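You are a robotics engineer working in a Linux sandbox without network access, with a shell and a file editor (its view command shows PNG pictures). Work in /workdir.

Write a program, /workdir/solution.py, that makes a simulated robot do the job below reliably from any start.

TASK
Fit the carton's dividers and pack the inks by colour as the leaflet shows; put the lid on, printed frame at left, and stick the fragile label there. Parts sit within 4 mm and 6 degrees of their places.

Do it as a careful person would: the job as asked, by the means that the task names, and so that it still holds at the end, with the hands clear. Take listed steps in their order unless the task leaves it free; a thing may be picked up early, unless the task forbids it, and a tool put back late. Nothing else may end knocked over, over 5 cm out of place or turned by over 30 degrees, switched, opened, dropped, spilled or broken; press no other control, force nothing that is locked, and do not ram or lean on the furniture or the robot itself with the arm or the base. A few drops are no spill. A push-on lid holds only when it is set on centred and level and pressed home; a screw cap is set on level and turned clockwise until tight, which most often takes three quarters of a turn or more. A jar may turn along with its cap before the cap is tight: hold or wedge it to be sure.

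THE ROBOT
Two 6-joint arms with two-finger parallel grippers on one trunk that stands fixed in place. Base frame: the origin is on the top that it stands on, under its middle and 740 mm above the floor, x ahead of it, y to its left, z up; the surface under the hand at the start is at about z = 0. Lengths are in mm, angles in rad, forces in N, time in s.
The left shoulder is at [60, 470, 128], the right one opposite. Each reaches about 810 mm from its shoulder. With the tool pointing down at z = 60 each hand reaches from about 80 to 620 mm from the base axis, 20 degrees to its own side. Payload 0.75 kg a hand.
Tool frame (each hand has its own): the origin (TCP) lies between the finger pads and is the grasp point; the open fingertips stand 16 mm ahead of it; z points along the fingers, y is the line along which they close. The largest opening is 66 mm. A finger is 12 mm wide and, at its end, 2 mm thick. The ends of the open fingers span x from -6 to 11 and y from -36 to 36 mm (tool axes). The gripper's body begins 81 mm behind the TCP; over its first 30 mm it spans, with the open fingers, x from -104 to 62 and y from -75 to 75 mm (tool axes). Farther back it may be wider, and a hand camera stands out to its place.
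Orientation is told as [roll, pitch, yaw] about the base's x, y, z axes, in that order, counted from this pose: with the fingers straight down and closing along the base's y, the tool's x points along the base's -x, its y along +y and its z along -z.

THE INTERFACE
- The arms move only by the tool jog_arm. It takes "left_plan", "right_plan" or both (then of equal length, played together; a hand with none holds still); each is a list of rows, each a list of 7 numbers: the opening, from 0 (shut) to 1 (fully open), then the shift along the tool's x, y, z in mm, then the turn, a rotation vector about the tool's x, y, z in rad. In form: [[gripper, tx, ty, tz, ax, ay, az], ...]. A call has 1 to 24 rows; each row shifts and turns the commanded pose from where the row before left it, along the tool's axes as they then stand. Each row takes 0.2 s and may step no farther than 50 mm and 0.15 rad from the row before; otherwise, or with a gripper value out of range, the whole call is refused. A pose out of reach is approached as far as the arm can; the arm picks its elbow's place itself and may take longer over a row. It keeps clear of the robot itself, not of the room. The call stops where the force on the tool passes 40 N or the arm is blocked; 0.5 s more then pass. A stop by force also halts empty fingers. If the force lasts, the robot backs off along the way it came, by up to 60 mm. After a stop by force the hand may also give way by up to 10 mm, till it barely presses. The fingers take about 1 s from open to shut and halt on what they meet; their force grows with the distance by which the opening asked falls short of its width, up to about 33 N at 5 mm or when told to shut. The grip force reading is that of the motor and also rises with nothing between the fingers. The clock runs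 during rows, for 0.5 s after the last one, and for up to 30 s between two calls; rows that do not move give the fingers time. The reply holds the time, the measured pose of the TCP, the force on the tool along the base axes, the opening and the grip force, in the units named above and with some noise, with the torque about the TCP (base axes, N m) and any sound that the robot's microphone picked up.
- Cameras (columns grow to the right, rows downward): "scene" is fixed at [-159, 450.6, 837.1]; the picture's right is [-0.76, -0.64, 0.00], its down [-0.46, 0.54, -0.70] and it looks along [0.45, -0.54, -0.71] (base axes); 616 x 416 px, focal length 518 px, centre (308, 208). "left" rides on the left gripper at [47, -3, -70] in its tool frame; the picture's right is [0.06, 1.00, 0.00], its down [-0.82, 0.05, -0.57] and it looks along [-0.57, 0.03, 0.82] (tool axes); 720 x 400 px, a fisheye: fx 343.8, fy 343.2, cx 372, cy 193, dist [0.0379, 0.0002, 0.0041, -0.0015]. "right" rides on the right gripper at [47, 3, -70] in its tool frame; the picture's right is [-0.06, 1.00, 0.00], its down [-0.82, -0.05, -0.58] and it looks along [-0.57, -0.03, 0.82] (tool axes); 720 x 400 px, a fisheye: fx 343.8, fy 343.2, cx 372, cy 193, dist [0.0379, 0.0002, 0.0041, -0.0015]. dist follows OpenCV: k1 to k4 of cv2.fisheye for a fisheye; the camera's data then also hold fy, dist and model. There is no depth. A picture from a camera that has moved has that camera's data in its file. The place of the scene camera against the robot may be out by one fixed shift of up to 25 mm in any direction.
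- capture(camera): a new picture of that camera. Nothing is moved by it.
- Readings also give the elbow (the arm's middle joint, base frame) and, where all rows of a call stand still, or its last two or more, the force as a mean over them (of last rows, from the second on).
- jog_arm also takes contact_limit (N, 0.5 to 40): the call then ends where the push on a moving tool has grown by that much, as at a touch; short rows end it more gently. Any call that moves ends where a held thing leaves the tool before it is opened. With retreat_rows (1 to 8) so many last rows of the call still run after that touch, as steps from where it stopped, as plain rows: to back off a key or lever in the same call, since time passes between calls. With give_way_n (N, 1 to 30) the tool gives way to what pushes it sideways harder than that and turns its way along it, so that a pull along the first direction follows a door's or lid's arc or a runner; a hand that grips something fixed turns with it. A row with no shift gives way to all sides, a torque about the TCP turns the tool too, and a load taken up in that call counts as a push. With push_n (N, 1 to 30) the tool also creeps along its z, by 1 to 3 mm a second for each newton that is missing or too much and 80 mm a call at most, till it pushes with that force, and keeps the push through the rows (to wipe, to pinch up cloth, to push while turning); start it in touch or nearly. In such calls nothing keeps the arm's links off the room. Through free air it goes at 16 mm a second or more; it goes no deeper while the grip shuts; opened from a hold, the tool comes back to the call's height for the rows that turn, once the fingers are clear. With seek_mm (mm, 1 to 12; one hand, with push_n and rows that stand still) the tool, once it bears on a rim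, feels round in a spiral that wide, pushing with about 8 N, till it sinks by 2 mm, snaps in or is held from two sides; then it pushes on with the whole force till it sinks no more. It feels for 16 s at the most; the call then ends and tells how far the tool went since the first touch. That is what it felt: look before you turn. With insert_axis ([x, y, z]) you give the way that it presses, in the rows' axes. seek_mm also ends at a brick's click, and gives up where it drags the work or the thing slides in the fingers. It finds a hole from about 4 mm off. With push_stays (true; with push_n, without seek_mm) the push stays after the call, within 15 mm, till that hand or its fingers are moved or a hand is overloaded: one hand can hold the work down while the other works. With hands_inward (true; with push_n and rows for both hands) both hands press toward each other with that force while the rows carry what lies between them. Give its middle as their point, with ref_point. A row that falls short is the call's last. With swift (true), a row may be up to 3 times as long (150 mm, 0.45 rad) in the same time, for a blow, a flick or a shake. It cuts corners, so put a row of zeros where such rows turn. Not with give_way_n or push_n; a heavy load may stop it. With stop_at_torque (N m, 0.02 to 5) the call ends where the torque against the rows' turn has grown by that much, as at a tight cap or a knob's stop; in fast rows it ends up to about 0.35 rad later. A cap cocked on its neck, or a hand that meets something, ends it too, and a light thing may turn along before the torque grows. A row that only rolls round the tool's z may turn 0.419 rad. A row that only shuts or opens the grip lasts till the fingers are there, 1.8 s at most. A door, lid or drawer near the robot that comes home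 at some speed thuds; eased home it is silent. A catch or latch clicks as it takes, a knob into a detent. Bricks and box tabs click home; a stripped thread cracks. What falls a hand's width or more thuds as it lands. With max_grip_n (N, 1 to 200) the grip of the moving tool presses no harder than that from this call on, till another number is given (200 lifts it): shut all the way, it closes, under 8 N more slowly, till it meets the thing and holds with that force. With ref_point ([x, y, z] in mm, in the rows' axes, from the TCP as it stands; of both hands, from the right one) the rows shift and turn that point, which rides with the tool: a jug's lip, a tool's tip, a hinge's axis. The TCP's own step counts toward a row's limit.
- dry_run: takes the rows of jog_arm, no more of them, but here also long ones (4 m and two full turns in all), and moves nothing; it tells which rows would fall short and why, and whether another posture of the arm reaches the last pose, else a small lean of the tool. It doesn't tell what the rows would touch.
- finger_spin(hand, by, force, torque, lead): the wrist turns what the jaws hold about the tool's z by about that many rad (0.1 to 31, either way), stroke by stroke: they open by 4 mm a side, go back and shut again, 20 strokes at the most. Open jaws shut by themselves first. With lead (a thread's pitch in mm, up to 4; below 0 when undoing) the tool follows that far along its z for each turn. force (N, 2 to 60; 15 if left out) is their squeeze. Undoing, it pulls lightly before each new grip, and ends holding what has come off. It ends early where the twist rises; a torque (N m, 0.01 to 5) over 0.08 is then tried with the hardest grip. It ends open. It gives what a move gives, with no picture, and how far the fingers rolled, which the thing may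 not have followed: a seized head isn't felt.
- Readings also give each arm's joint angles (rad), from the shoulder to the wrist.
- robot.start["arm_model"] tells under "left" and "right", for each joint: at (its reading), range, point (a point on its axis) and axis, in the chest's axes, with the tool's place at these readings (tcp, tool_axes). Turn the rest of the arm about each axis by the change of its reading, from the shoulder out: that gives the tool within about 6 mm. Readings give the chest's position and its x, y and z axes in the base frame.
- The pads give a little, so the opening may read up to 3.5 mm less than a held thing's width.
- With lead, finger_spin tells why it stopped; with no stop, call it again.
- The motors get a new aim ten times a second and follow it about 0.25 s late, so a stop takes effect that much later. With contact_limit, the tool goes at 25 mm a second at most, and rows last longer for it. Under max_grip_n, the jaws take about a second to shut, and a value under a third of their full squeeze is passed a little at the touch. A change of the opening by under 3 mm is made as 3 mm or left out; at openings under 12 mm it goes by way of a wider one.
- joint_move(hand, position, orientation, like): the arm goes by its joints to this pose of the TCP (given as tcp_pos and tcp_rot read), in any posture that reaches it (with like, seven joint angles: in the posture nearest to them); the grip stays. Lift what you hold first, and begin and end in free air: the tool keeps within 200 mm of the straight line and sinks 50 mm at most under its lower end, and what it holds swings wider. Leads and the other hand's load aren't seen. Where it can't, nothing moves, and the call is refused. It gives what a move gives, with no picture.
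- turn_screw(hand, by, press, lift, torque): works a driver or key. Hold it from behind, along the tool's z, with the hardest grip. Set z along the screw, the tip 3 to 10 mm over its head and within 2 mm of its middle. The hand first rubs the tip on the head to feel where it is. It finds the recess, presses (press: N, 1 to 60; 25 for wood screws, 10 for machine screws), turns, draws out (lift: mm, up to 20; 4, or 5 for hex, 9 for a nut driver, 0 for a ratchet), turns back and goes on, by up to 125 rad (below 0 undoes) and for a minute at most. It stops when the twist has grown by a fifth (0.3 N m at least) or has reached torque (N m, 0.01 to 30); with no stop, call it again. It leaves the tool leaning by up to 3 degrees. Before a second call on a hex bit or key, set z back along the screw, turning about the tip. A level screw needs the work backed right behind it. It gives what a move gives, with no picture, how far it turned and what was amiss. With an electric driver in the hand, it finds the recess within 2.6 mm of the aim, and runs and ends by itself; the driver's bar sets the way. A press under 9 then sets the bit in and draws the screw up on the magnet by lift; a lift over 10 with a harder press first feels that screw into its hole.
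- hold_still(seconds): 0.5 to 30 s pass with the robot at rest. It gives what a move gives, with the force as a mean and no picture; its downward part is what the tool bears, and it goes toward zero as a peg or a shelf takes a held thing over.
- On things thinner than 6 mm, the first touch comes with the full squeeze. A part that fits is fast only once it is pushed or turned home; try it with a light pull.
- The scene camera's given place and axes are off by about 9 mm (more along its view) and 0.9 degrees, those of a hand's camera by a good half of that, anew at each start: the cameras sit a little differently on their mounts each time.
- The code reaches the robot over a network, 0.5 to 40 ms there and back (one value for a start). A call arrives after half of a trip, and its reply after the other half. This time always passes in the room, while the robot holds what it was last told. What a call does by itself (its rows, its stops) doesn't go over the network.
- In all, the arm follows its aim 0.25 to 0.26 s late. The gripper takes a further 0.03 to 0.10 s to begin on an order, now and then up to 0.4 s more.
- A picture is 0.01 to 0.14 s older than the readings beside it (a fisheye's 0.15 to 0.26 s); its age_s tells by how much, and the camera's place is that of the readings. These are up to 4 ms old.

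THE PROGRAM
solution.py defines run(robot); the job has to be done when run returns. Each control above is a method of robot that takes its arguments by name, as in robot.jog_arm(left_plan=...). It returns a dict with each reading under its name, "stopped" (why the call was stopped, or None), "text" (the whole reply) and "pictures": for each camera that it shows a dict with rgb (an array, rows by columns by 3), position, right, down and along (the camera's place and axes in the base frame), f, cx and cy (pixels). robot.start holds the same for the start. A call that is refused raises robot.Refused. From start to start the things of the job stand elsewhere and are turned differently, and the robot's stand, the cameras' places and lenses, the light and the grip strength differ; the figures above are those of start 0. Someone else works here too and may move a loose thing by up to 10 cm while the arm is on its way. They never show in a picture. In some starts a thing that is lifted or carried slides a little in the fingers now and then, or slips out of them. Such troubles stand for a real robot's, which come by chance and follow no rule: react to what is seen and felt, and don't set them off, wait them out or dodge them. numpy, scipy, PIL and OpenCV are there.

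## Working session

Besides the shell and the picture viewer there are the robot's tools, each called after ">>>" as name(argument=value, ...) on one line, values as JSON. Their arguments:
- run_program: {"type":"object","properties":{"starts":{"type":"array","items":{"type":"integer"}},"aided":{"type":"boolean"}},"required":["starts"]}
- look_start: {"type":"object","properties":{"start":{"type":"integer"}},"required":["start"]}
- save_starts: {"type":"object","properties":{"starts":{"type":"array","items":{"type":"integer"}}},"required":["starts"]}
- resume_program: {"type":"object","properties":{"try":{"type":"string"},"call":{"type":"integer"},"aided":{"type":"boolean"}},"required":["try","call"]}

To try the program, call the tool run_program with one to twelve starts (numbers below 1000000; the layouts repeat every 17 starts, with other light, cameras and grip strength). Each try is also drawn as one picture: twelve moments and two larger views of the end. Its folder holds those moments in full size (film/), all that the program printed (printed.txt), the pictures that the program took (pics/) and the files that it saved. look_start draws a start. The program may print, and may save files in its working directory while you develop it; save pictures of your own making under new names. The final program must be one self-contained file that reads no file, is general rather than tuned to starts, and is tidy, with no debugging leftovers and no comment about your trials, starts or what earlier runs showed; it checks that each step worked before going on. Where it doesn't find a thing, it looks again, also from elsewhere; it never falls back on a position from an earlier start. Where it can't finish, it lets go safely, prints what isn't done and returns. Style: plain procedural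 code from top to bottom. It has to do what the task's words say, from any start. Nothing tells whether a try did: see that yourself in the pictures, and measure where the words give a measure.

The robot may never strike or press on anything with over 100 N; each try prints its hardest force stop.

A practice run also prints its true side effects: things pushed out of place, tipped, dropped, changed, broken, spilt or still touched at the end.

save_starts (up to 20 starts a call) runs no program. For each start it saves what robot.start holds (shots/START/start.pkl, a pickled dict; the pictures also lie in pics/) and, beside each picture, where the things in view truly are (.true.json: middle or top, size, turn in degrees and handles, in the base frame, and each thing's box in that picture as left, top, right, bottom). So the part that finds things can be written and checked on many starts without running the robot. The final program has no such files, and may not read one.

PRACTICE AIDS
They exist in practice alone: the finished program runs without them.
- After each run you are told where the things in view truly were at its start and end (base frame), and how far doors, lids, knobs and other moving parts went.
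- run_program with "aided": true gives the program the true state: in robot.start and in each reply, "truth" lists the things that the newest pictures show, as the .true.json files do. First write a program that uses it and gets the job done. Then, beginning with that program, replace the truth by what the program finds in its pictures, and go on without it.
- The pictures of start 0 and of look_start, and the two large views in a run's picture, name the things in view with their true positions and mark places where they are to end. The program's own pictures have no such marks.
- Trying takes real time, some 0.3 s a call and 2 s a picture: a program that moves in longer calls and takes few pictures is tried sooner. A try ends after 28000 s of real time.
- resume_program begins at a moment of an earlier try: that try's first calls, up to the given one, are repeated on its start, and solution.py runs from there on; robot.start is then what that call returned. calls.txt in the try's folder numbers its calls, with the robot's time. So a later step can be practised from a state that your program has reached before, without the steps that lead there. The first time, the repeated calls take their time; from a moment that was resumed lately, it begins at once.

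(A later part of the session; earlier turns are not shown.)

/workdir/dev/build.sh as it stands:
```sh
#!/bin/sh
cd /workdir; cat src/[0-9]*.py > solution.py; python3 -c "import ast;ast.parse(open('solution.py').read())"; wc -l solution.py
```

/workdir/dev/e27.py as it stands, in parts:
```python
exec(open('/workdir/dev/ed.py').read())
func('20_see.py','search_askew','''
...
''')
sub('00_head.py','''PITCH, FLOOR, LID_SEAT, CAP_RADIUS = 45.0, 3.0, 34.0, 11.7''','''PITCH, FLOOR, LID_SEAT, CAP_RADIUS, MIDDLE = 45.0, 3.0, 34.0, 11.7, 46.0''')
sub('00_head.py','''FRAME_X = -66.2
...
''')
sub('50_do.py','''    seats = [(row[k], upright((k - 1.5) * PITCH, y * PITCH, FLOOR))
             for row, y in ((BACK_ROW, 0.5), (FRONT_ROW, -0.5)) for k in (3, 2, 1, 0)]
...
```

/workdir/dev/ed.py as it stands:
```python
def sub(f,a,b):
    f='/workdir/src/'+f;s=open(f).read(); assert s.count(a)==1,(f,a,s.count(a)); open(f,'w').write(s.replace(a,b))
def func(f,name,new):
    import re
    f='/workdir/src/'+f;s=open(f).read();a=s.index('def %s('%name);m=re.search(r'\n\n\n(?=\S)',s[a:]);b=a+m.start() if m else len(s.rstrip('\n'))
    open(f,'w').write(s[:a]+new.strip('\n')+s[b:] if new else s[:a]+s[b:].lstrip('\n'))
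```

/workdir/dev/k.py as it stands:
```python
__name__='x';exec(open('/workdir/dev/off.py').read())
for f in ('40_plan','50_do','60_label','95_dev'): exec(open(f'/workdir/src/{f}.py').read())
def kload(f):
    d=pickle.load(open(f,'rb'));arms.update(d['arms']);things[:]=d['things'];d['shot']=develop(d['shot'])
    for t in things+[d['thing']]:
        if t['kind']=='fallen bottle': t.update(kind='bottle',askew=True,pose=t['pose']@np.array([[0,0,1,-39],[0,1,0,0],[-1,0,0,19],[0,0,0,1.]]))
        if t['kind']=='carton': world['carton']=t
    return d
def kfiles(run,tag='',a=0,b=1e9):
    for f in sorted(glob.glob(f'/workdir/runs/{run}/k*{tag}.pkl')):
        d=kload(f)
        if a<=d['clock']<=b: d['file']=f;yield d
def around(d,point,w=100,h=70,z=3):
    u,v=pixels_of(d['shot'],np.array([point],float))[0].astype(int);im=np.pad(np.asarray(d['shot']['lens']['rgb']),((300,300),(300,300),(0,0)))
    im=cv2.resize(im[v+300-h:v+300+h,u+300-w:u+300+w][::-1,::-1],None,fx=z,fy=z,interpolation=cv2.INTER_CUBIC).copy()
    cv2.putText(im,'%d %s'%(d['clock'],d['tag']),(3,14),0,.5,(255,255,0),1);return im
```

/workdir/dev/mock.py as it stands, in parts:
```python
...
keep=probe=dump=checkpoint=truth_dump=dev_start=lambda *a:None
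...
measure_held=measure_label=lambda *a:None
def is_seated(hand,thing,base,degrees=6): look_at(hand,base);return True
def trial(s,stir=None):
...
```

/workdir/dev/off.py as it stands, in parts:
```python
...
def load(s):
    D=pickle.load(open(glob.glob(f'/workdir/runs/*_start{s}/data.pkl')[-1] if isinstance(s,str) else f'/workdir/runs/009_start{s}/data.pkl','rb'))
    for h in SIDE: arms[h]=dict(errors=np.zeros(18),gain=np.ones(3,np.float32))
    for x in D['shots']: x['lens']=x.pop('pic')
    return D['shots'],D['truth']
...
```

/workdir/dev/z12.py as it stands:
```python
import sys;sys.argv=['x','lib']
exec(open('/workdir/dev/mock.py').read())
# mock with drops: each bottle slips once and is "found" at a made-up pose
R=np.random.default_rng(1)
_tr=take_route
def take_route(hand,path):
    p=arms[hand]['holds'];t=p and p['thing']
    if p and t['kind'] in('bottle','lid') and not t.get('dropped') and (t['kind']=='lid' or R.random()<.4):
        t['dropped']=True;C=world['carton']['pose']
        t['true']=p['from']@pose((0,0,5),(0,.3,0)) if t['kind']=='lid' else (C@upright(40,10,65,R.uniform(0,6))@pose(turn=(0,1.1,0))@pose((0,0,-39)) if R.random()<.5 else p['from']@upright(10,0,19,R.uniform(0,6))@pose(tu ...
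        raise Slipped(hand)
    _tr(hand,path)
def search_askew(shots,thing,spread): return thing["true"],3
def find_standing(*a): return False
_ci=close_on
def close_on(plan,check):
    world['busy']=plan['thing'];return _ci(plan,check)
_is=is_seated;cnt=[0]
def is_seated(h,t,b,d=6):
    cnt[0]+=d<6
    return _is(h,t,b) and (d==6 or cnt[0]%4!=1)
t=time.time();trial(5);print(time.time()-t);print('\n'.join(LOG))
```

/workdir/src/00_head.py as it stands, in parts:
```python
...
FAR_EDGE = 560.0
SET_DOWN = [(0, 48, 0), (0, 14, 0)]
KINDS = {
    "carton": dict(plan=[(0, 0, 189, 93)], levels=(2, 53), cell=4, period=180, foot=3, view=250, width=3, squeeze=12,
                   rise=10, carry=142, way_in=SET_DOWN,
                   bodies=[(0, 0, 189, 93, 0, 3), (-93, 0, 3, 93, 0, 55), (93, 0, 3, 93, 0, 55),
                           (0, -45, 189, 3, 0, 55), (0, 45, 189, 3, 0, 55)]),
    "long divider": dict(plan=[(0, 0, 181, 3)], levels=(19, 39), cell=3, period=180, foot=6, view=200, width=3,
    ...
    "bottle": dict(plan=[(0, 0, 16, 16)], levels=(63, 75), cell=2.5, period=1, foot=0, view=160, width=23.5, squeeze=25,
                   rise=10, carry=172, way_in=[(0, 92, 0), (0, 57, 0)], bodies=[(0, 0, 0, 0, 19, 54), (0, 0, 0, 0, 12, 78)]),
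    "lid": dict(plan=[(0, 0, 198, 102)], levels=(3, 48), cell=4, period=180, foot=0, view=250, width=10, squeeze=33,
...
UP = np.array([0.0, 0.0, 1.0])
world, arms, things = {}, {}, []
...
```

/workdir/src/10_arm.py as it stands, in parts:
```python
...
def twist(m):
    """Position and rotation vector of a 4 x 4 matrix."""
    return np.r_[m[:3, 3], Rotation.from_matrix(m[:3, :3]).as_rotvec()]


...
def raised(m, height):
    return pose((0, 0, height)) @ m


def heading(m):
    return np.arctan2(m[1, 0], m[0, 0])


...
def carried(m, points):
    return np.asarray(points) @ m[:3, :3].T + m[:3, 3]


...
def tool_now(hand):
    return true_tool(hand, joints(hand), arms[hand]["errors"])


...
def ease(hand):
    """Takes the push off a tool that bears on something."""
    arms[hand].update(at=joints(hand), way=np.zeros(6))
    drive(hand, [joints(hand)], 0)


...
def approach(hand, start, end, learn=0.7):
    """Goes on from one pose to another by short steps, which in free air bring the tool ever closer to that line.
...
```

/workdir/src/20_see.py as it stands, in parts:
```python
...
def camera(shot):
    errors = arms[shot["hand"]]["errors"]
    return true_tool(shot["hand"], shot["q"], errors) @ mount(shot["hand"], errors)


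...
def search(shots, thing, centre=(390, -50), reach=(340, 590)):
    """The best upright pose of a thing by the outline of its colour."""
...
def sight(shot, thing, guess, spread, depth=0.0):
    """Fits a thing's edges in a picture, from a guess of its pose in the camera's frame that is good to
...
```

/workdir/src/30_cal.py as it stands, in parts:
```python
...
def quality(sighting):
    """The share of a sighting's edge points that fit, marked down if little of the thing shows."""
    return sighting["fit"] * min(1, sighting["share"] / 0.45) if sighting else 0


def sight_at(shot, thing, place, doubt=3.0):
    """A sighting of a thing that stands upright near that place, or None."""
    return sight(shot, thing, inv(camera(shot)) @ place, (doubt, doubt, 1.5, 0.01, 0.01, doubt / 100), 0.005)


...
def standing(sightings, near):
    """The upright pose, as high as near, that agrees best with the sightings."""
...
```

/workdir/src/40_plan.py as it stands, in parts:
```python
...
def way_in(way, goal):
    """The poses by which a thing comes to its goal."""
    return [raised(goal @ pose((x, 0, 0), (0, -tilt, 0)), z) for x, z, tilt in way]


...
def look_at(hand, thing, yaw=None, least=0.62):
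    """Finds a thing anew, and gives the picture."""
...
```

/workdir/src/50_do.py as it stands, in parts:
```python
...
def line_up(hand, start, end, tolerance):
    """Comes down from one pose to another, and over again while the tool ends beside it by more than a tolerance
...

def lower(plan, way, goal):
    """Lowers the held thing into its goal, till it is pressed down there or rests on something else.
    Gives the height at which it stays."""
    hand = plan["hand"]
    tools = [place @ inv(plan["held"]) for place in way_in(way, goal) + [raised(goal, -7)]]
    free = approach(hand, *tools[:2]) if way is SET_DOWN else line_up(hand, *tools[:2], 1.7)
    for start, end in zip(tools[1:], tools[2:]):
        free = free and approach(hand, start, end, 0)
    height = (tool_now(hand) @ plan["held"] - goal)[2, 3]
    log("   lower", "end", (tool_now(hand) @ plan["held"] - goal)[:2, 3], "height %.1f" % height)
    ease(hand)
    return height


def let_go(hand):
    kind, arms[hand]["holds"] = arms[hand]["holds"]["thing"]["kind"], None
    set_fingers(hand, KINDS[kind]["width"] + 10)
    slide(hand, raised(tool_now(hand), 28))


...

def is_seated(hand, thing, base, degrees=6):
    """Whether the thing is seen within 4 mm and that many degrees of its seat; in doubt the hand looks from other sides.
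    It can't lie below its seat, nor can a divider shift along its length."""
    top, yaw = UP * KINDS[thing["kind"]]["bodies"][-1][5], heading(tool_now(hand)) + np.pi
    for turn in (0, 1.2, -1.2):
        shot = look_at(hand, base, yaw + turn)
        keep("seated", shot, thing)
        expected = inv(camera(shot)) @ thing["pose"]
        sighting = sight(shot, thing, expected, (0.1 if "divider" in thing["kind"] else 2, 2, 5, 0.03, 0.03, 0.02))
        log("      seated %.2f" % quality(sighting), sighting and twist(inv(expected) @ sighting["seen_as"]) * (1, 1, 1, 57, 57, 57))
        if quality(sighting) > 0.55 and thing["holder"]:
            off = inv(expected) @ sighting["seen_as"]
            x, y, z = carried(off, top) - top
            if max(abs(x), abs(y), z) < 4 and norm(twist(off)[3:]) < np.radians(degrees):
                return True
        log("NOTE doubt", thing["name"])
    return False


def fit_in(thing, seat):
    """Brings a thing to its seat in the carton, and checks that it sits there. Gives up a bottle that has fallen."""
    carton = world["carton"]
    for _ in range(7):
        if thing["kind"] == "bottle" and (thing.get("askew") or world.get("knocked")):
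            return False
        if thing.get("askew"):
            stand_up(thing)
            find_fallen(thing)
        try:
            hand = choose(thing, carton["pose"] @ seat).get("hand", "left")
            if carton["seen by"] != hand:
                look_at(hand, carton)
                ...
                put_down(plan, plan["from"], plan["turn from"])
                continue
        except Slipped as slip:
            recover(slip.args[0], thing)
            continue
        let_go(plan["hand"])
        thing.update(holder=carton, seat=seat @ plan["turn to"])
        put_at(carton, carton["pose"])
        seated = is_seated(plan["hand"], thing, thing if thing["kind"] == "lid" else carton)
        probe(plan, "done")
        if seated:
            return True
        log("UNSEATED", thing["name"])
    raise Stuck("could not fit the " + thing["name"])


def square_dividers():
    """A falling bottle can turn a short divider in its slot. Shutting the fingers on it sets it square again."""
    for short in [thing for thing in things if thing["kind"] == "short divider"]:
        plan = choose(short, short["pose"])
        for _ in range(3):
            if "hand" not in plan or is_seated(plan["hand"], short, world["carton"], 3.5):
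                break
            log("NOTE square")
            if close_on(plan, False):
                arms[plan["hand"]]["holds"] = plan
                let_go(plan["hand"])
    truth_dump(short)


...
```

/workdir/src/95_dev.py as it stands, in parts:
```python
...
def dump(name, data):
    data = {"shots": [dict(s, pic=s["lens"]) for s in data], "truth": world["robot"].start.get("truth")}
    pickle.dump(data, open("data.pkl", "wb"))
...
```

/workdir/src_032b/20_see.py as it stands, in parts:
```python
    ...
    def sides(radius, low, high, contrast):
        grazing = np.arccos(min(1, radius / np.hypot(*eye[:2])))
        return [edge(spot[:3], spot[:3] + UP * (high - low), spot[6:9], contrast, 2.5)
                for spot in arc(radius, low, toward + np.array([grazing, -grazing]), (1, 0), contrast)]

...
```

View /workdir/runs/036_start69/film.png

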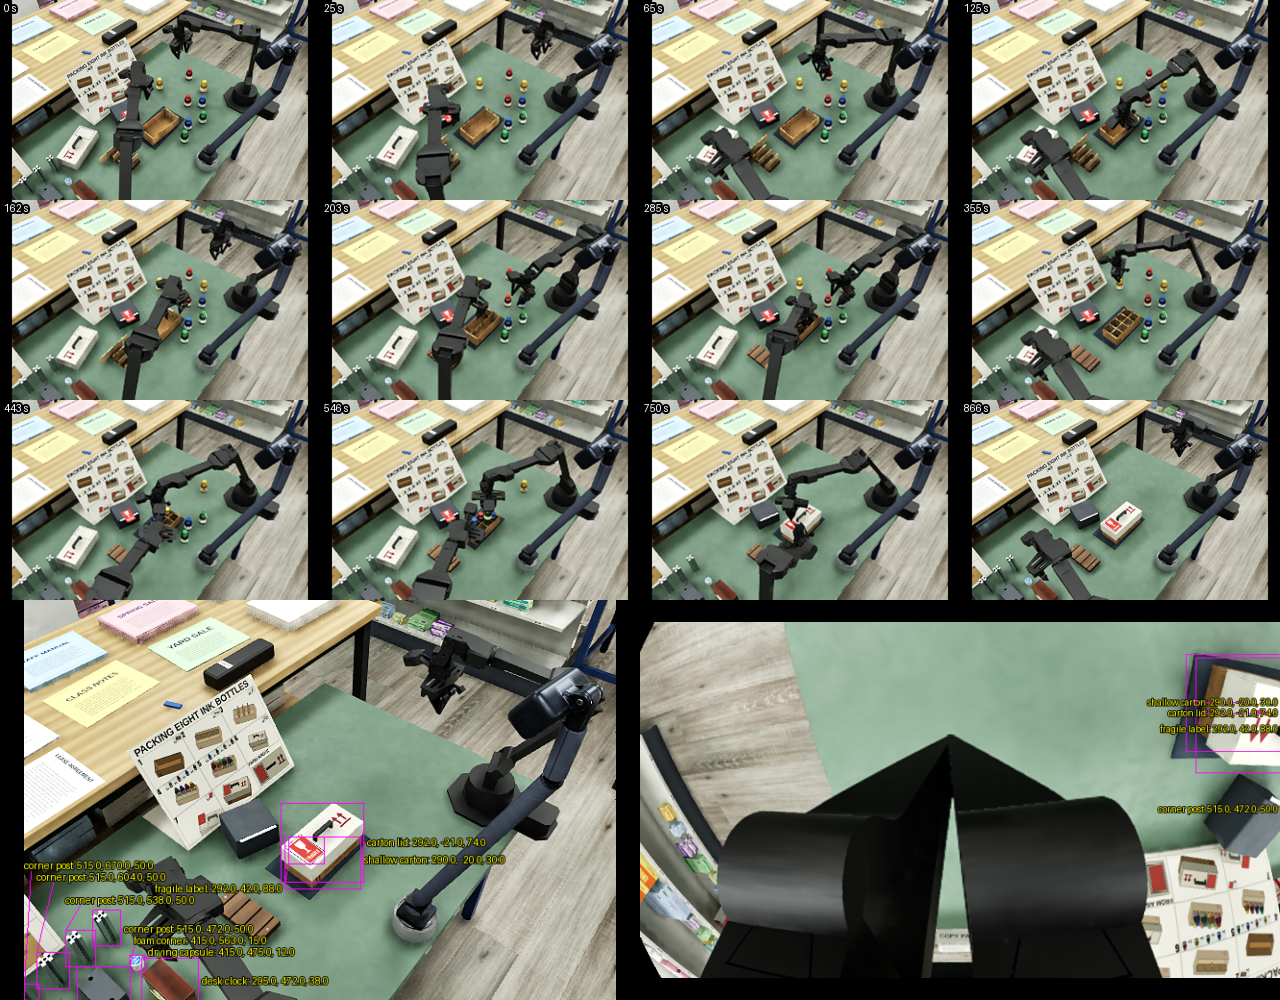

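```bash
cd /workdir && cat > dev/y17.py <<'EOF'
import sys;A=sys.argv[1:]
exec(open('/workdir/dev/k.py').read())
log=lambda *a:None
out={}
for run in sorted(glob.glob('/workdir/runs/%s_*'%A[0])):
    run=run.split('/')[-1];rows=[]
    for d in kfiles(run,'seated'):
        if d['thing']['kind']!='bottle': continue
        C=world['carton'];sh=d['shot']
        for b in things:
            if b['kind']=='bottle' and b.get('holder') is C:
                s=sight_at(sh,b,b['pose'],2)
                if quality(s)>0.8:
                    p=carried(inv(C['pose']),standing([s],b['pose'])[:3,3]);n=b['seat'][:2,3]
                    rows.append([d['clock'],*n,*(p[:2]-n),np.allclose(b['pose'],d['thing']['pose'])])
    out[run]=np.array(rows)
pickle.dump(out,open('/tmp/y17_%s.pkl'%A[0],'wb'))
EOF
timeout 550 python3 dev/y17.py 036; cat > dev/y18.py <<'EOF'
import pickle,sys,numpy as np
np.set_printoptions(precision=1,suppress=True,linewidth=220)
O=pickle.load(open('/tmp/y17_%s.pkl'%sys.argv[1],'rb'));first=[];last=[];steps=[]
for run,R in O.items():
    line=[]
    for n in sorted({tuple(np.round(r[1:3],1)) for r in R},key=lambda n:(-n[1],-n[0])):
        r=R[(np.round(R[:,1:3],1)==n).all(1)];first.append([*n,*r[0,3:5]]);last.append([*n,*r[-2:,3:5].mean(0)]);steps+=list(np.diff(r[:,3:5],axis=0))
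        line.append('%4.1f,%4.1f>%4.1f,%4.1f'%(*r[0,3:5],*r[-1,3:5]))
    print(run[-2:],' | '.join(line))
first,last,steps=map(np.array,(first,last,steps))
for nm,a in(('first',first),('last',last)):
    d=np.hypot(a[:,2],a[:,3]);print(nm,len(a),'mean',a[:,2:].mean(0),'sd',a[:,2:].std(0),'worst',np.sort(d)[-10:])
print('step mad',np.median(abs(steps),0)*1.48/1.41,'sd',steps.std(0))
EOF
python3 dev/y18.py 036
```

```text
68 -0.9,-1.7>-1.8,-1.3 | -2.0,-0.8>-2.7,-0.7 |  1.2, 2.2> 0.5, 2.6 | -2.5, 0.1>-3.6, 0.7 | -0.8,-0.4>-1.3,-0.3 | -2.3,-0.1>-3.1,-0.1 | -1.8, 0.4>-1.5, 0.3 | -1.7, 0.8>-1.7, 0.8
69 -0.3,-0.7>-0.6,-1.0 |  1.0, 2.7> 1.1, 2.6 | -2.6, 2.7>-2.1, 2.4 | -2.9, 2.7>-2.5, 2.7 |  0.2,-0.1>-0.1,-0.3 | -0.6,-2.2>-1.0,-1.1 | -1.5,-0.6>-1.9, 0.3 | -2.7, 1.5>-2.7, 1.5
70 -2.0, 1.5>-2.6, 1.1 | -2.5, 1.9>-2.6, 1.9 | -5.2, 0.4>-5.3, 0.5 | -2.9, 1.3>-2.9, 1.4 |  1.4, 3.5> 0.9, 3.1 | -0.4, 0.4>-0.7, 2.1 | -2.4,-2.9>-2.6,-1.3 | -0.3, 2.1>-0.3, 2.1
71  0.9, 0.6> 0.7, 0.7 | -0.6, 1.3>-0.7, 1.5 | -3.1, 2.4>-2.0, 2.5 |  2.9, 0.2> 1.4, 1.0 |  1.7, 3.1> 1.3, 2.9 | -1.0,-0.7>-1.0, 0.6 | -0.7,-2.8>-0.9,-1.5 | -2.1, 1.3>-2.1, 1.3
72 -0.4, 2.5>-0.8, 1.8 | -2.1, 1.4>-1.9, 1.1 | -1.2, 2.2>-1.2, 2.0 | -0.9, 1.7>-2.0, 2.3 |  0.4, 1.2> 0.1, 1.1 | -2.6,-1.1>-2.9,-0.1 |  0.3,-2.4>-0.3,-1.6 | -2.2,-1.6>-2.2,-1.6
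73 -1.6,-0.3>-2.1,-2.0 | -0.1,-0.7>-0.7,-2.2 | -2.6, 2.3>-3.4, 1.0 | -2.9, 0.6>-3.3,-0.9 |  0.3, 0.9>-0.5,-0.8 | -0.8,-1.7>-1.3,-1.9 | -0.1,-2.7>-0.6,-3.0 | -3.1,-1.8>-3.1,-1.8
74 -1.3,-1.0> 0.4,-1.2 |  0.4, 2.5> 0.5, 1.6 | -2.9,-0.1>-0.8,-1.2 | -2.8, 0.7>-0.6,-0.2 | -1.2, 3.4> 0.5, 1.9 | -2.6,-1.0>-0.7,-2.1 | -2.6, 1.6>-0.2, 0.5 | -1.4,-2.9>-1.4,-2.9
75 -0.5, 1.3>-0.6, 1.4 | -1.0, 0.1>-1.1, 0.2 | -2.3,-0.0>-2.5, 0.2 | -2.5,-0.7>-3.1,-0.3 |  1.8, 3.2> 1.3, 3.3 |  2.0,-0.5> 1.7, 0.8 | -0.8,-0.9>-1.5,-0.2 | -2.9, 1.9>-2.9, 1.9
76 -0.2, 2.1>-0.4, 1.6 | -0.9,-0.6>-1.1,-0.5 | -0.6, 2.2>-0.6, 2.3 | -0.6, 1.7>-1.8, 2.8 | -1.2,-1.3>-1.7,-1.8 |  0.0, 1.2>-0.2, 2.0 |  0.3, 1.6> 0.3, 2.6 | -2.8,-0.2>-2.8,-0.2
77  1.9,-0.8> 1.8, 0.3 |  0.1, 0.7>-0.3, 1.0 | -2.0,-0.0>-2.3, 0.2 | -3.3,-0.6>-3.5, 0.3 | -0.1,-1.1>-0.7,-1.1 |  0.3,-1.7> 0.3, 0.4 |  0.2, 0.1>-0.3, 1.4 | -2.4,-0.4>-2.4,-0.4
78 -2.1, 1.5>-2.3, 1.5 |  0.7,-1.3> 0.7,-0.7 | -1.9, 0.9>-1.9, 1.0 | -2.7,-0.6>-2.7,-0.4 |  0.6, 0.0> 0.2,-0.2 | -2.9,-2.2>-2.9,-1.0 | -1.3, 1.6>-1.3, 2.8 | -1.9, 0.1>-1.9, 0.1
79  1.5, 0.3> 1.4, 0.6 | -0.6, 0.2>-1.0, 0.0 | -2.9,-1.7>-2.8,-1.9 | -3.0, 2.3>-3.1, 2.4 |  0.2,-0.1>-0.4,-0.5 | -4.4, 1.3>-4.0, 0.6 | -4.4,-0.4>-3.9,-0.5 | -3.1,-0.1>-3.1,-0.1
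first 96 mean [-1.2  0.3] sd [1.6 1.5] worst [3.7 3.7 3.8 3.8 3.8 3.9 3.9 4.5 4.6 5.2]
last 96 mean [-1.3  0.2] sd [1.5 1.4] worst [3.3 3.3 3.4 3.5 3.6 3.9 4.  4.1 4.2 5.2]
step mad [0.3 0.4] sd [0.6 0.8]
```

```bash
cd /workdir && (timeout 550 python3 dev/y17.py 032 & timeout 550 python3 dev/y17.py 035; wait); cat > dev/y19.py <<'EOF'
import glob,re,numpy as np,pickle
np.set_printoptions(precision=1,suppress=True,linewidth=220)
E=[]
for tag in('032','035'):
  O=pickle.load(open('/tmp/y17_%s.pkl'%tag,'rb'))
  for run,R in O.items():
    s=open('runs/%s/log.txt'%run).read()
    if 'CHECK bottles' not in s: continue
    T=[]
    for l in s.split('CHECK bottles')[1].split('\n')[1:]:
        m=re.match(r'\s*\d+ T (.*?) \[(.*?)\] (\S+) (\S+)',l)
        if not m: break
        T.append((m[1],np.array(eval('['+m[2]+']')),float(m[3]),float(m[4])))
    C=[t for t in T if t[0]=='shallow carton']
    if not C: print(run,'no carton',len(T));continue
    c=C[0];a=np.radians(c[2]);M=np.array([[np.cos(a),np.sin(a)],[-np.sin(a),np.cos(a)]]);line=''
    for t in T:
        p=M@(t[1]-c[1])[:2]
        if 'ink' in t[0]:
            n=np.array([(np.round(p[0]/45-.5)+.5)*45,22.5*np.sign(p[1])]);r=R[(np.round(R[:,1:3],1)==n).all(1)]
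            if len(r): E.append([*n,*(p-n),*r[-1,3:5]]);line+=' %4.1f,%4.1f/%4.1f,%4.1f'%(*(p-n),*r[-1,3:5])
    print(run,line)
E=np.array(E);print(len(E),'truth mean',E[:,2:4].mean(0),'sd',E[:,2:4].std(0),'seen-true',(E[:,4:]-E[:,2:4]).mean(0),(E[:,4:]-E[:,2:4]).std(0))
for x in(-67.5,-22.5,22.5,67.5): e=E[E[:,0]==x];print(x,e[:,2:4].mean(0),(e[:,4:]-e[:,2:4]).mean(0))
EOF
python3 dev/y19.py; grep -h "done true-est" -B6 runs/032_start43/log.txt | sed 's/  */ /g' | sed -n 40,75p | cut -c1-130
```

```text
032_start41 no carton 0
032_start43 no carton 0
032_start44 no carton 0
032_start46 no carton 0
032_start48 no carton 0
032_start49 no carton 0
032_start52 no carton 0
032_start56 no carton 0
032_start59 no carton 0
032_start64 no carton 0
032_start67 no carton 0
035_start0  -1.5,-2.5/-2.4,-1.7 -3.5,-0.5/-4.2,-0.5 -0.5, 0.5/-1.2, 0.9  1.5,-0.5/ 1.3,-0.2 -2.5,-0.5/-2.5, 0.0 -1.5, 1.5/-2.2, 2.5 -2.5,-1.5/-3.0,-1.0 -2.5,-1.5/-2.4,-1.1
035_start1  -1.5, 2.5/-2.2, 3.4 -0.5, 0.5/-1.6, 1.3 -2.5,-1.5/-3.5,-0.5  0.5,-0.5/-0.2,-0.4 -0.5, 1.5/-1.0, 2.3  0.5, 1.5/-0.8, 3.3 -0.5, 0.5/-1.2, 1.4 -0.5,-0.5/-0.9, 0.4
035_start13  -0.7,-1.9/-1.8,-2.6 -0.3, 0.9/-0.1, 0.9  0.3, 0.3/ 0.2,-0.4 -3.2,-2.4/-3.7,-2.6 -2.3,-0.9/-3.1,-1.4  0.3, 1.9/ 0.3, 1.6  0.8,-0.7/ 0.2,-1.1  0.2, 0.7/-0.6,-0.2
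035_start3  -2.3, 1.9/-1.9, 2.8 -0.7,-0.8/ 0.5,-1.3 -2.8,-0.0/-1.9, 1.1  1.3, 1.3/ 2.0, 1.7  3.7,-1.4/ 4.8,-1.3 -0.1, 3.1/ 1.3, 2.4 -1.6, 1.8/-0.7, 2.1 -0.3,-0.7/ 0.1, 0.3
035_start6   0.5, 0.5/ 1.1, 0.9 -2.5,-1.5/-2.4,-1.0 -0.5,-0.5/ 0.8,-1.0 -1.5,-0.5/-0.1,-0.9 -2.5,-3.5/-1.7,-2.9 -3.5,-1.5/-3.0,-1.1  2.5, 0.5/ 3.4, 0.2  0.5, 0.5/ 1.7,-0.1
035_start7   0.9, 1.3/-0.7,-0.3  0.9,-1.9/-0.6,-2.7 -1.9,-1.7/-3.7,-2.1  0.9,-0.3/ 0.6,-1.0  1.9, 1.9/ 1.0, 0.9 -1.9,-1.9/-3.3,-2.0  1.1,-1.1/-0.1,-1.8 -0.9,-0.3/-1.1,-0.9
035_start9  -1.9,-0.3/-2.7,-0.9 -1.1, 0.3/-0.9,-0.7  0.1,-0.9/-0.6,-2.1 -1.1, 0.9/-1.9, 0.5  0.9, 2.7/-0.9, 1.7 -1.9,-0.6/-2.5,-1.5 -1.1, 0.1/-2.0,-0.5  1.1, 1.9/-0.3, 1.1
56 truth mean [-0.7 -0.1] sd [1.5 1.4] seen-true [-0.3 -0. ] [0.9 0.7]
-67.5 [-1.4 -0.3] [-0.6  0.1]
-22.5 [-1.  -0.2] [-0.6  0.2]
22.5 [0.2 0.1] [-0.2 -0.2]
67.5 [-0.4  0.1] [ 0.2 -0.3]
--
 346 refresh carton 1.00 1.00 moved 0.2
 346 over true-est [-1. -0.1 -0.7] yaw 0 tilt 0 | carton [-2.3 3.1 0.5]
 350 e0 [ 0.4 -0.8 0.6]
 358 lower end [1. 2.] height 0.5
 363 refresh carton 0.98 0.98 moved 0.4
 363 seated 1.00 [ 0.3 0.4 0.6 -0.4 0.2 -0. ]
 363 done true-est [-0.3 1.2 0.5] yaw 0 tilt 0 | carton [-2.4 2.9 0.5]
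--
 381 refresh carton 0.97 0.97 moved 0.4
 381 over true-est [0.1 0.1 0.6] yaw 0 tilt 0 | carton [-2.4 2.9 0.5]
 385 e0 [ 0.7 -0.3 0.9]
 393 lower end [-0.6 2.5] height -0.0
 398 refresh carton 0.91 0.91 moved 0.2
 398 seated 1.00 [ 1.5 0.9 2. -0.6 1.2 0. ]
 398 done true-est [1.3 4.3 0.5] yaw 0 tilt 0 | carton [-2.6 2.8 0.5]
--
 416 refresh carton 0.90 0.90 moved 0.4
 416 over true-est [-1.1 -0.6 1. ] yaw 0 tilt 1 | carton [-2.6 2.8 0.5]
 421 e0 [-0.3 0.1 -0.3]
 429 lower end [0.3 1.1] height -0.7
 434 refresh carton 0.87 0.87 moved 0.8
 434 seated 1.00 [ 0.3 -0.1 -0.4 -0.1 0.3 0. ]
 434 done true-est [-0.3 -0.7 1.5] yaw 0 tilt 0 | carton [-2.1 4.5 -0.5]
--
 451 over true-est [-1.4 -1.4 -1.7] yaw 0 tilt 0 | carton [-2.1 4.5 -0.5]
 455 e0 [ 1.9 -0.2 -0.1]
 460 e0 [-0.6 0. -1. ]
 468 lower end [0.5 4.6] height 3.0
 474 refresh carton 0.92 0.92 moved 1.4
 474 seated 1.00 [ 0.5 0.8 0.4 -0.4 0.5 -0. ]
 474 done true-est [-1.7 1.2 1.5] yaw 0 tilt 0 | carton [-2.6 3.2 -0.5]
--
 500 refresh carton 0.81 0.81 moved 0.6
 500 over true-est [-0.3 -1.4 1.3] yaw 0 tilt 0 | carton [-2.6 3.2 -0.5]
 504 e0 [-0.5 0.5 1. ]
```

```bash
cd /workdir && cat > dev/y20.py <<'EOF'
import glob,re,numpy as np,pickle,sys
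np.set_printoptions(precision=2,suppress=True,linewidth=220)
O=pickle.load(open('/tmp/y17_%s.pkl'%sys.argv[1],'rb'));E=[]
for run,R in O.items():
    hand=e0=miss=None
    for l in open('runs/%s/log.txt'%run):
        v=lambda:np.array(re.search(r'\[(.*?)\]',l)[1].split(),float)
        if ' take ' in l: hand=(' right ' in l) if ' ink ' in l else None;miss=v()
        if ' e0 ' in l: e0=v()
        if 'lower end' in l and hand is not None:
            t=float(l.split()[0]);r=R[(R[:,5]==1)&(R[:,0]>t)&(R[:,0]<t+9)]
            if len(r): E.append([hand,*r[0,1:3],r[0,4],-r[0,3],*e0[:2],*v(),float(l.split()[-1])])
E=np.array(E)
for h in(0,1):
    e=E[E[:,0]==h];print('hand',h,len(e),'seen(base xy)',e[:,3:5].mean(0),e[:,3:5].std(0),'e0',e[:,5:7].mean(0),e[:,5:7].std(0),'end',e[:,7:9].mean(0),e[:,7:9].std(0))
    for k in(0,1):
        A=np.c_[e[:,5+k],e[:,7+k],np.ones(len(e))];c=np.linalg.lstsq(A,e[:,3+k],rcond=None)[0];print('  axis',k,'fit e0,end,1',c,'resid %.2f'%(e[:,3+k]-A@c).std())
EOF
python3 dev/y20.py 036;python3 dev/y20.py 032
```

```text
hand 0 5 seen(base xy) [ 0.64 -0.05] [1.89 1.53] e0 [ 0.14 -0.12] [0.82 0.36] end [ 1.86 -0.84] [0.94 1.21]
  axis 0 fit e0,end,1 [ 1.24  0.72 -0.87] resid 1.10
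  axis 1 fit e0,end,1 [1.56 1.08 1.05] resid 0.40
hand 1 85 seen(base xy) [0.34 1.24] [1.54 1.52] e0 [0.02 0.07] [0.88 0.62] end [0.41 1.84] [1.53 1.43]
  axis 0 fit e0,end,1 [0.   0.79 0.02] resid 0.96
  axis 1 fit e0,end,1 [-0.14  0.82 -0.25] resid 0.99
hand 0 8 seen(base xy) [ 0.31 -0.53] [1.6 1.1] e0 [-0.42 -0.03] [1.02 0.36] end [ 0.46 -1.1 ] [1.31 0.94]
  axis 0 fit e0,end,1 [ 0.07  1.19 -0.22] resid 0.37
  axis 1 fit e0,end,1 [0.18 1.07 0.66] resid 0.49
hand 1 69 seen(base xy) [0.32 1.55] [1.47 1.79] e0 [ 0.08 -0.  ] [0.78 0.74] end [0.39 1.9 ] [1.42 1.43]
  axis 0 fit e0,end,1 [-0.17  0.86 -0.  ] resid 0.85
  axis 1 fit e0,end,1 [ 0.24  0.96 -0.28] resid 1.14
```

```bash
cd /workdir && cat > /tmp/e1.py <<'EOF'
exec(open('/workdir/dev/ed.py').read())
sub('00_head.py','''SET_DOWN = [(0, 48, 0), (0, 14, 0)]
''','''SET_DOWN, INTO_CELL = [(0, 48, 0), (0, 14, 0)], [(0, 92, 0), (0, 57, 0), (0, 34, 0)]
''')
sub('00_head.py','''way_in=[(0, 92, 0), (0, 57, 0)], bodies''','''way_in=INTO_CELL, bodies''')
func('50_do.py','lower','''
def lower(plan, way, goal):
    """Lowers the held thing into its goal, till it is pressed down there or rests on something else. Gives the height
    at which it stays. A bottle has play in its cell, so once past the rim it is lined up again, and set down lightly."""
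    hand = plan["hand"]
    tools = [place @ inv(plan["held"]) for place in way_in(way, goal) + [raised(goal, -1 if way is INTO_CELL else -7)]]
    free = approach(hand, *tools[:2]) if way is SET_DOWN else line_up(hand, *tools[:2], 1.7)
    for start, end in zip(tools[1:-1], tools[2:-1]):
        free = free and approach(hand, start, end, 0)
    if free and way is INTO_CELL:
        line_up(hand, *tools[-2:], 1.1)
    elif free:
        approach(hand, *tools[-2:], 0)
    height = (tool_now(hand) @ plan["held"] - goal)[2, 3]
    log("   lower", "end", (tool_now(hand) @ plan["held"] - goal)[:2, 3], "height %.1f" % height)
    ease(hand)
    log("      eased", (tool_now(hand) @ plan["held"] - goal)[:3, 3])
    return height
''')
func('50_do.py','is_seated','''
def is_seated(hand, thing, base, degrees=6):
    """Whether the thing is seen close to its seat, and within that many degrees; in doubt the hand looks from other sides.
    It can't lie below its seat, nor can a divider shift along its length. A cap is too small to tell its height."""
    top, yaw = UP * KINDS[thing["kind"]]["bodies"][-1][5], heading(tool_now(hand)) + np.pi
    is_bottle = thing["kind"] == "bottle"
    spread = (0.1 if "divider" in thing["kind"] else 2, 2, 0.5 if is_bottle else 5, 0.03, 0.03, 0.02)
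    for turn in (0, 1.2, -1.2):
        shot = look_at(hand, base, yaw + turn)
        keep("seated", shot, thing)
        expected = inv(camera(shot)) @ thing["pose"]
        sighting = sight(shot, thing, expected, spread)
        log("      seated %.2f" % quality(sighting), sighting and twist(inv(expected) @ sighting["seen_as"]) * (1, 1, 1, 57, 57, 57), sighting and carried(inv(expected) @ sighting["seen_as"], top) - top)
        if quality(sighting) > 0.55 and thing["holder"]:
            off = inv(expected) @ sighting["seen_as"]
            x, y, z = carried(off, top) - top
            if max(np.hypot(x, y), z) < (3.1 if is_bottle else 4) and norm(twist(off)[3:]) < np.radians(degrees):
                return True
        log("NOTE doubt", thing["name"])
    return False
''')
EOF
python3 /tmp/e1.py; sh dev/build.sh
cat > /tmp/t4.py <<'EOF'
exec(open('/workdir/dev/k.py').read())
log=lambda *a:None
from collections import defaultdict
S=defaultdict(list)
for run in sorted(glob.glob('/workdir/runs/036_*')):
    for d in kfiles(run.split('/')[-1],'seated'):
        th=d['thing'];sh=d['shot'];isb=th['kind']=='bottle';top=UP*KINDS[th['kind']]['bodies'][-1][5]
        e=inv(camera(sh))@th['pose'];s=sight(sh,th,e,(0.1 if 'divider' in th['kind'] else 2,2,.5 if isb else 5,.03,.03,.02))
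        if s:
            off=inv(e)@s['seen_as'];x,y,z=carried(off,top)-top
            s2=sight_at(sh,th,th['pose'],2) if isb else None
            S[th['kind']].append([quality(s),np.hypot(x,y),z,np.degrees(norm(twist(off)[3:])),norm((standing([s2],th['pose'])-th['pose'])[:2,3]) if s2 else 0])
for k,v in S.items():
    v=np.array(v);print(k,len(v),'q',np.sort(v[:,0])[:3],'xy',np.sort(v[:,1])[-5:],'z',np.sort(v[:,2])[-3:],'deg',np.sort(v[:,3])[-3:])
v=np.array(S['bottle']);print((v[:,1]-v[:,4]).mean(),(v[:,1]-v[:,4]).std(),(v[:,1]>3.1).mean())
EOF
timeout 500 python3 /tmp/t4.py & timeout 400 python3 dev/mock.py 5; wait
```

```text
1661 solution.py
long divider 12 q [0.71 0.71 0.74] xy [0.86 0.87 0.88 1.09 1.42] z [-0.12  0.44  0.48] deg [0.61 0.66 1.29]
short divider 42 q [0.58 0.58 0.58] xy [1.81 1.81 1.96 1.96 2.14] z [1.71 1.8  1.94] deg [1.57 1.78 1.89]
bottle 96 q [0.9 0.9 0.9] xy [4.16 4.18 4.74 4.89 5.46] z [0.09 0.09 0.1 ] deg [1.85 1.96 2.06]
lid 12 q [0.88 0.89 0.9 ] xy [0.13 0.14 0.15 0.24 0.56] z [-0.01  0.19  0.65] deg [0.4  0.4  1.02]
label 11 q [1. 1. 1.] xy [1.41 1.71 1.96 2.23 2.56] z [0.67 0.71 0.75] deg [0.79 1.7  1.98]
0.14668441404426424 0.10184328094997588 0.2916666666666667
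5 721s [] [l hand/carton lid -4@651 rub_down] [r hand/carton lid -4@610 stick_label]
```

```bash
cd /workdir && cat > /tmp/e1.py <<'EOF'
exec(open('/workdir/dev/ed.py').read())
sub('50_do.py','''def is_seated(hand, thing, base, degrees=6):
    """Whether the thing is seen close to its seat, and within that many degrees; in doubt the hand looks from other sides.''',
'''def is_seated(hand, thing, base, within=4, degrees=6):
    """Whether the thing is seen within so many mm and degrees of its seat; in doubt the hand looks from other sides.''')
sub('50_do.py','''    is_bottle = thing["kind"] == "bottle"
    spread = (0.1 if "divider" in thing["kind"] else 2, 2, 0.5 if is_bottle else 5,''','''    spread = (0.1 if "divider" in thing["kind"] else 2, 2, 0.5 if thing["kind"] == "bottle" else 5,''')
sub('50_do.py','''< (3.1 if is_bottle else 4) and''','''< within and''')
sub('50_do.py','''world["carton"], 3.5):''','''world["carton"], degrees=3.5):''')
sub('50_do.py','''    for _ in range(7):
        if thing["kind"] == "bottle" and''','''    for within in (3.1, 3.4, 3.7, 4, 4, 4, 4):
        if thing["kind"] == "bottle" and''')
sub('50_do.py','''thing if thing["kind"] == "lid" else carton)''','''thing if thing["kind"] == "lid" else carton, within)''')
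EOF
python3 /tmp/e1.py; sed -i 's/def is_seated(hand,thing,base,degrees=6)/def is_seated(hand,thing,base,within=4,degrees=6)/' dev/mock.py; sed -i 's/def is_seated(h,t,b,d=6):/def is_seated(h,t,b,within=4,degrees=6):\n    d=degrees/; s/^def find_standing(\*a): return False/def find_standing(s,t,*a): return t["kind"]=="lid" and not t.get("askew") and t["pose"][2,3]==0 and "failed2" in t or t.update(failed2=1)/' dev/z12.py; sh dev/build.sh; (timeout 400 python3 dev/z12.py 2>&1 | tail -8 | cut -c1-200) & timeout 400 python3 dev/mock.py 6; wait; cp solution.py dev/sol_038.py
```

```text
1660 solution.py
6 685s [] [l hand/carton lid -4@576 stick_label] [r hand/carton lid -4@609 rub_down]
5 967s ['NOTE askew blue ink bottle 5 fit 3.00 [ 161.27 -128.75   19.  ] tilt 9', 'NOTE square', 'NOTE askew red ink bottle 5 fit 3.00 [ 465.31 -528.17   19.  ] tilt 90', 'NOTE askew blue ink bottle 5
45.781272172927856
NOTE askew blue ink bottle 5 fit 3.00 [ 161.27 -128.75   19.  ] tilt 9
NOTE square
NOTE askew red ink bottle 5 fit 3.00 [ 465.31 -528.17   19.  ] tilt 90
NOTE askew blue ink bottle 5 fit 3.00 [ 161.27 -128.75   19.  ] tilt 9
NOTE askew red ink bottle 5 fit 3.00 [ 465.31 -528.17   19.  ] tilt 90
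NOTE askew carton lid 5 fit 3.00 [532.31 140.32  42.26] tilt 17 yaw 15
```

```bash
cd /workdir && ls && ls runs | tail -20 && wc -l src/*.py solution.py
```

```text
dev
pics
runs
shots
solution.py
src
src_032b
src_old1
start0
view
035_start1
035_start13
035_start3
035_start4
035_start6
035_start7
035_start9
036_start68
036_start69
036_start70
036_start71
036_start72
036_start73
036_start74
036_start75
036_start76
036_start77
036_start78
036_start79
037_start74
   107 src/00_head.py
   274 src/10_arm.py
   327 src/20_see.py
   197 src/30_cal.py
   217 src/40_plan.py
   326 src/50_do.py
    82 src/60_label.py
    68 src/90_run.py
    62 src/95_dev.py
  1660 solution.py
  3320 total
```

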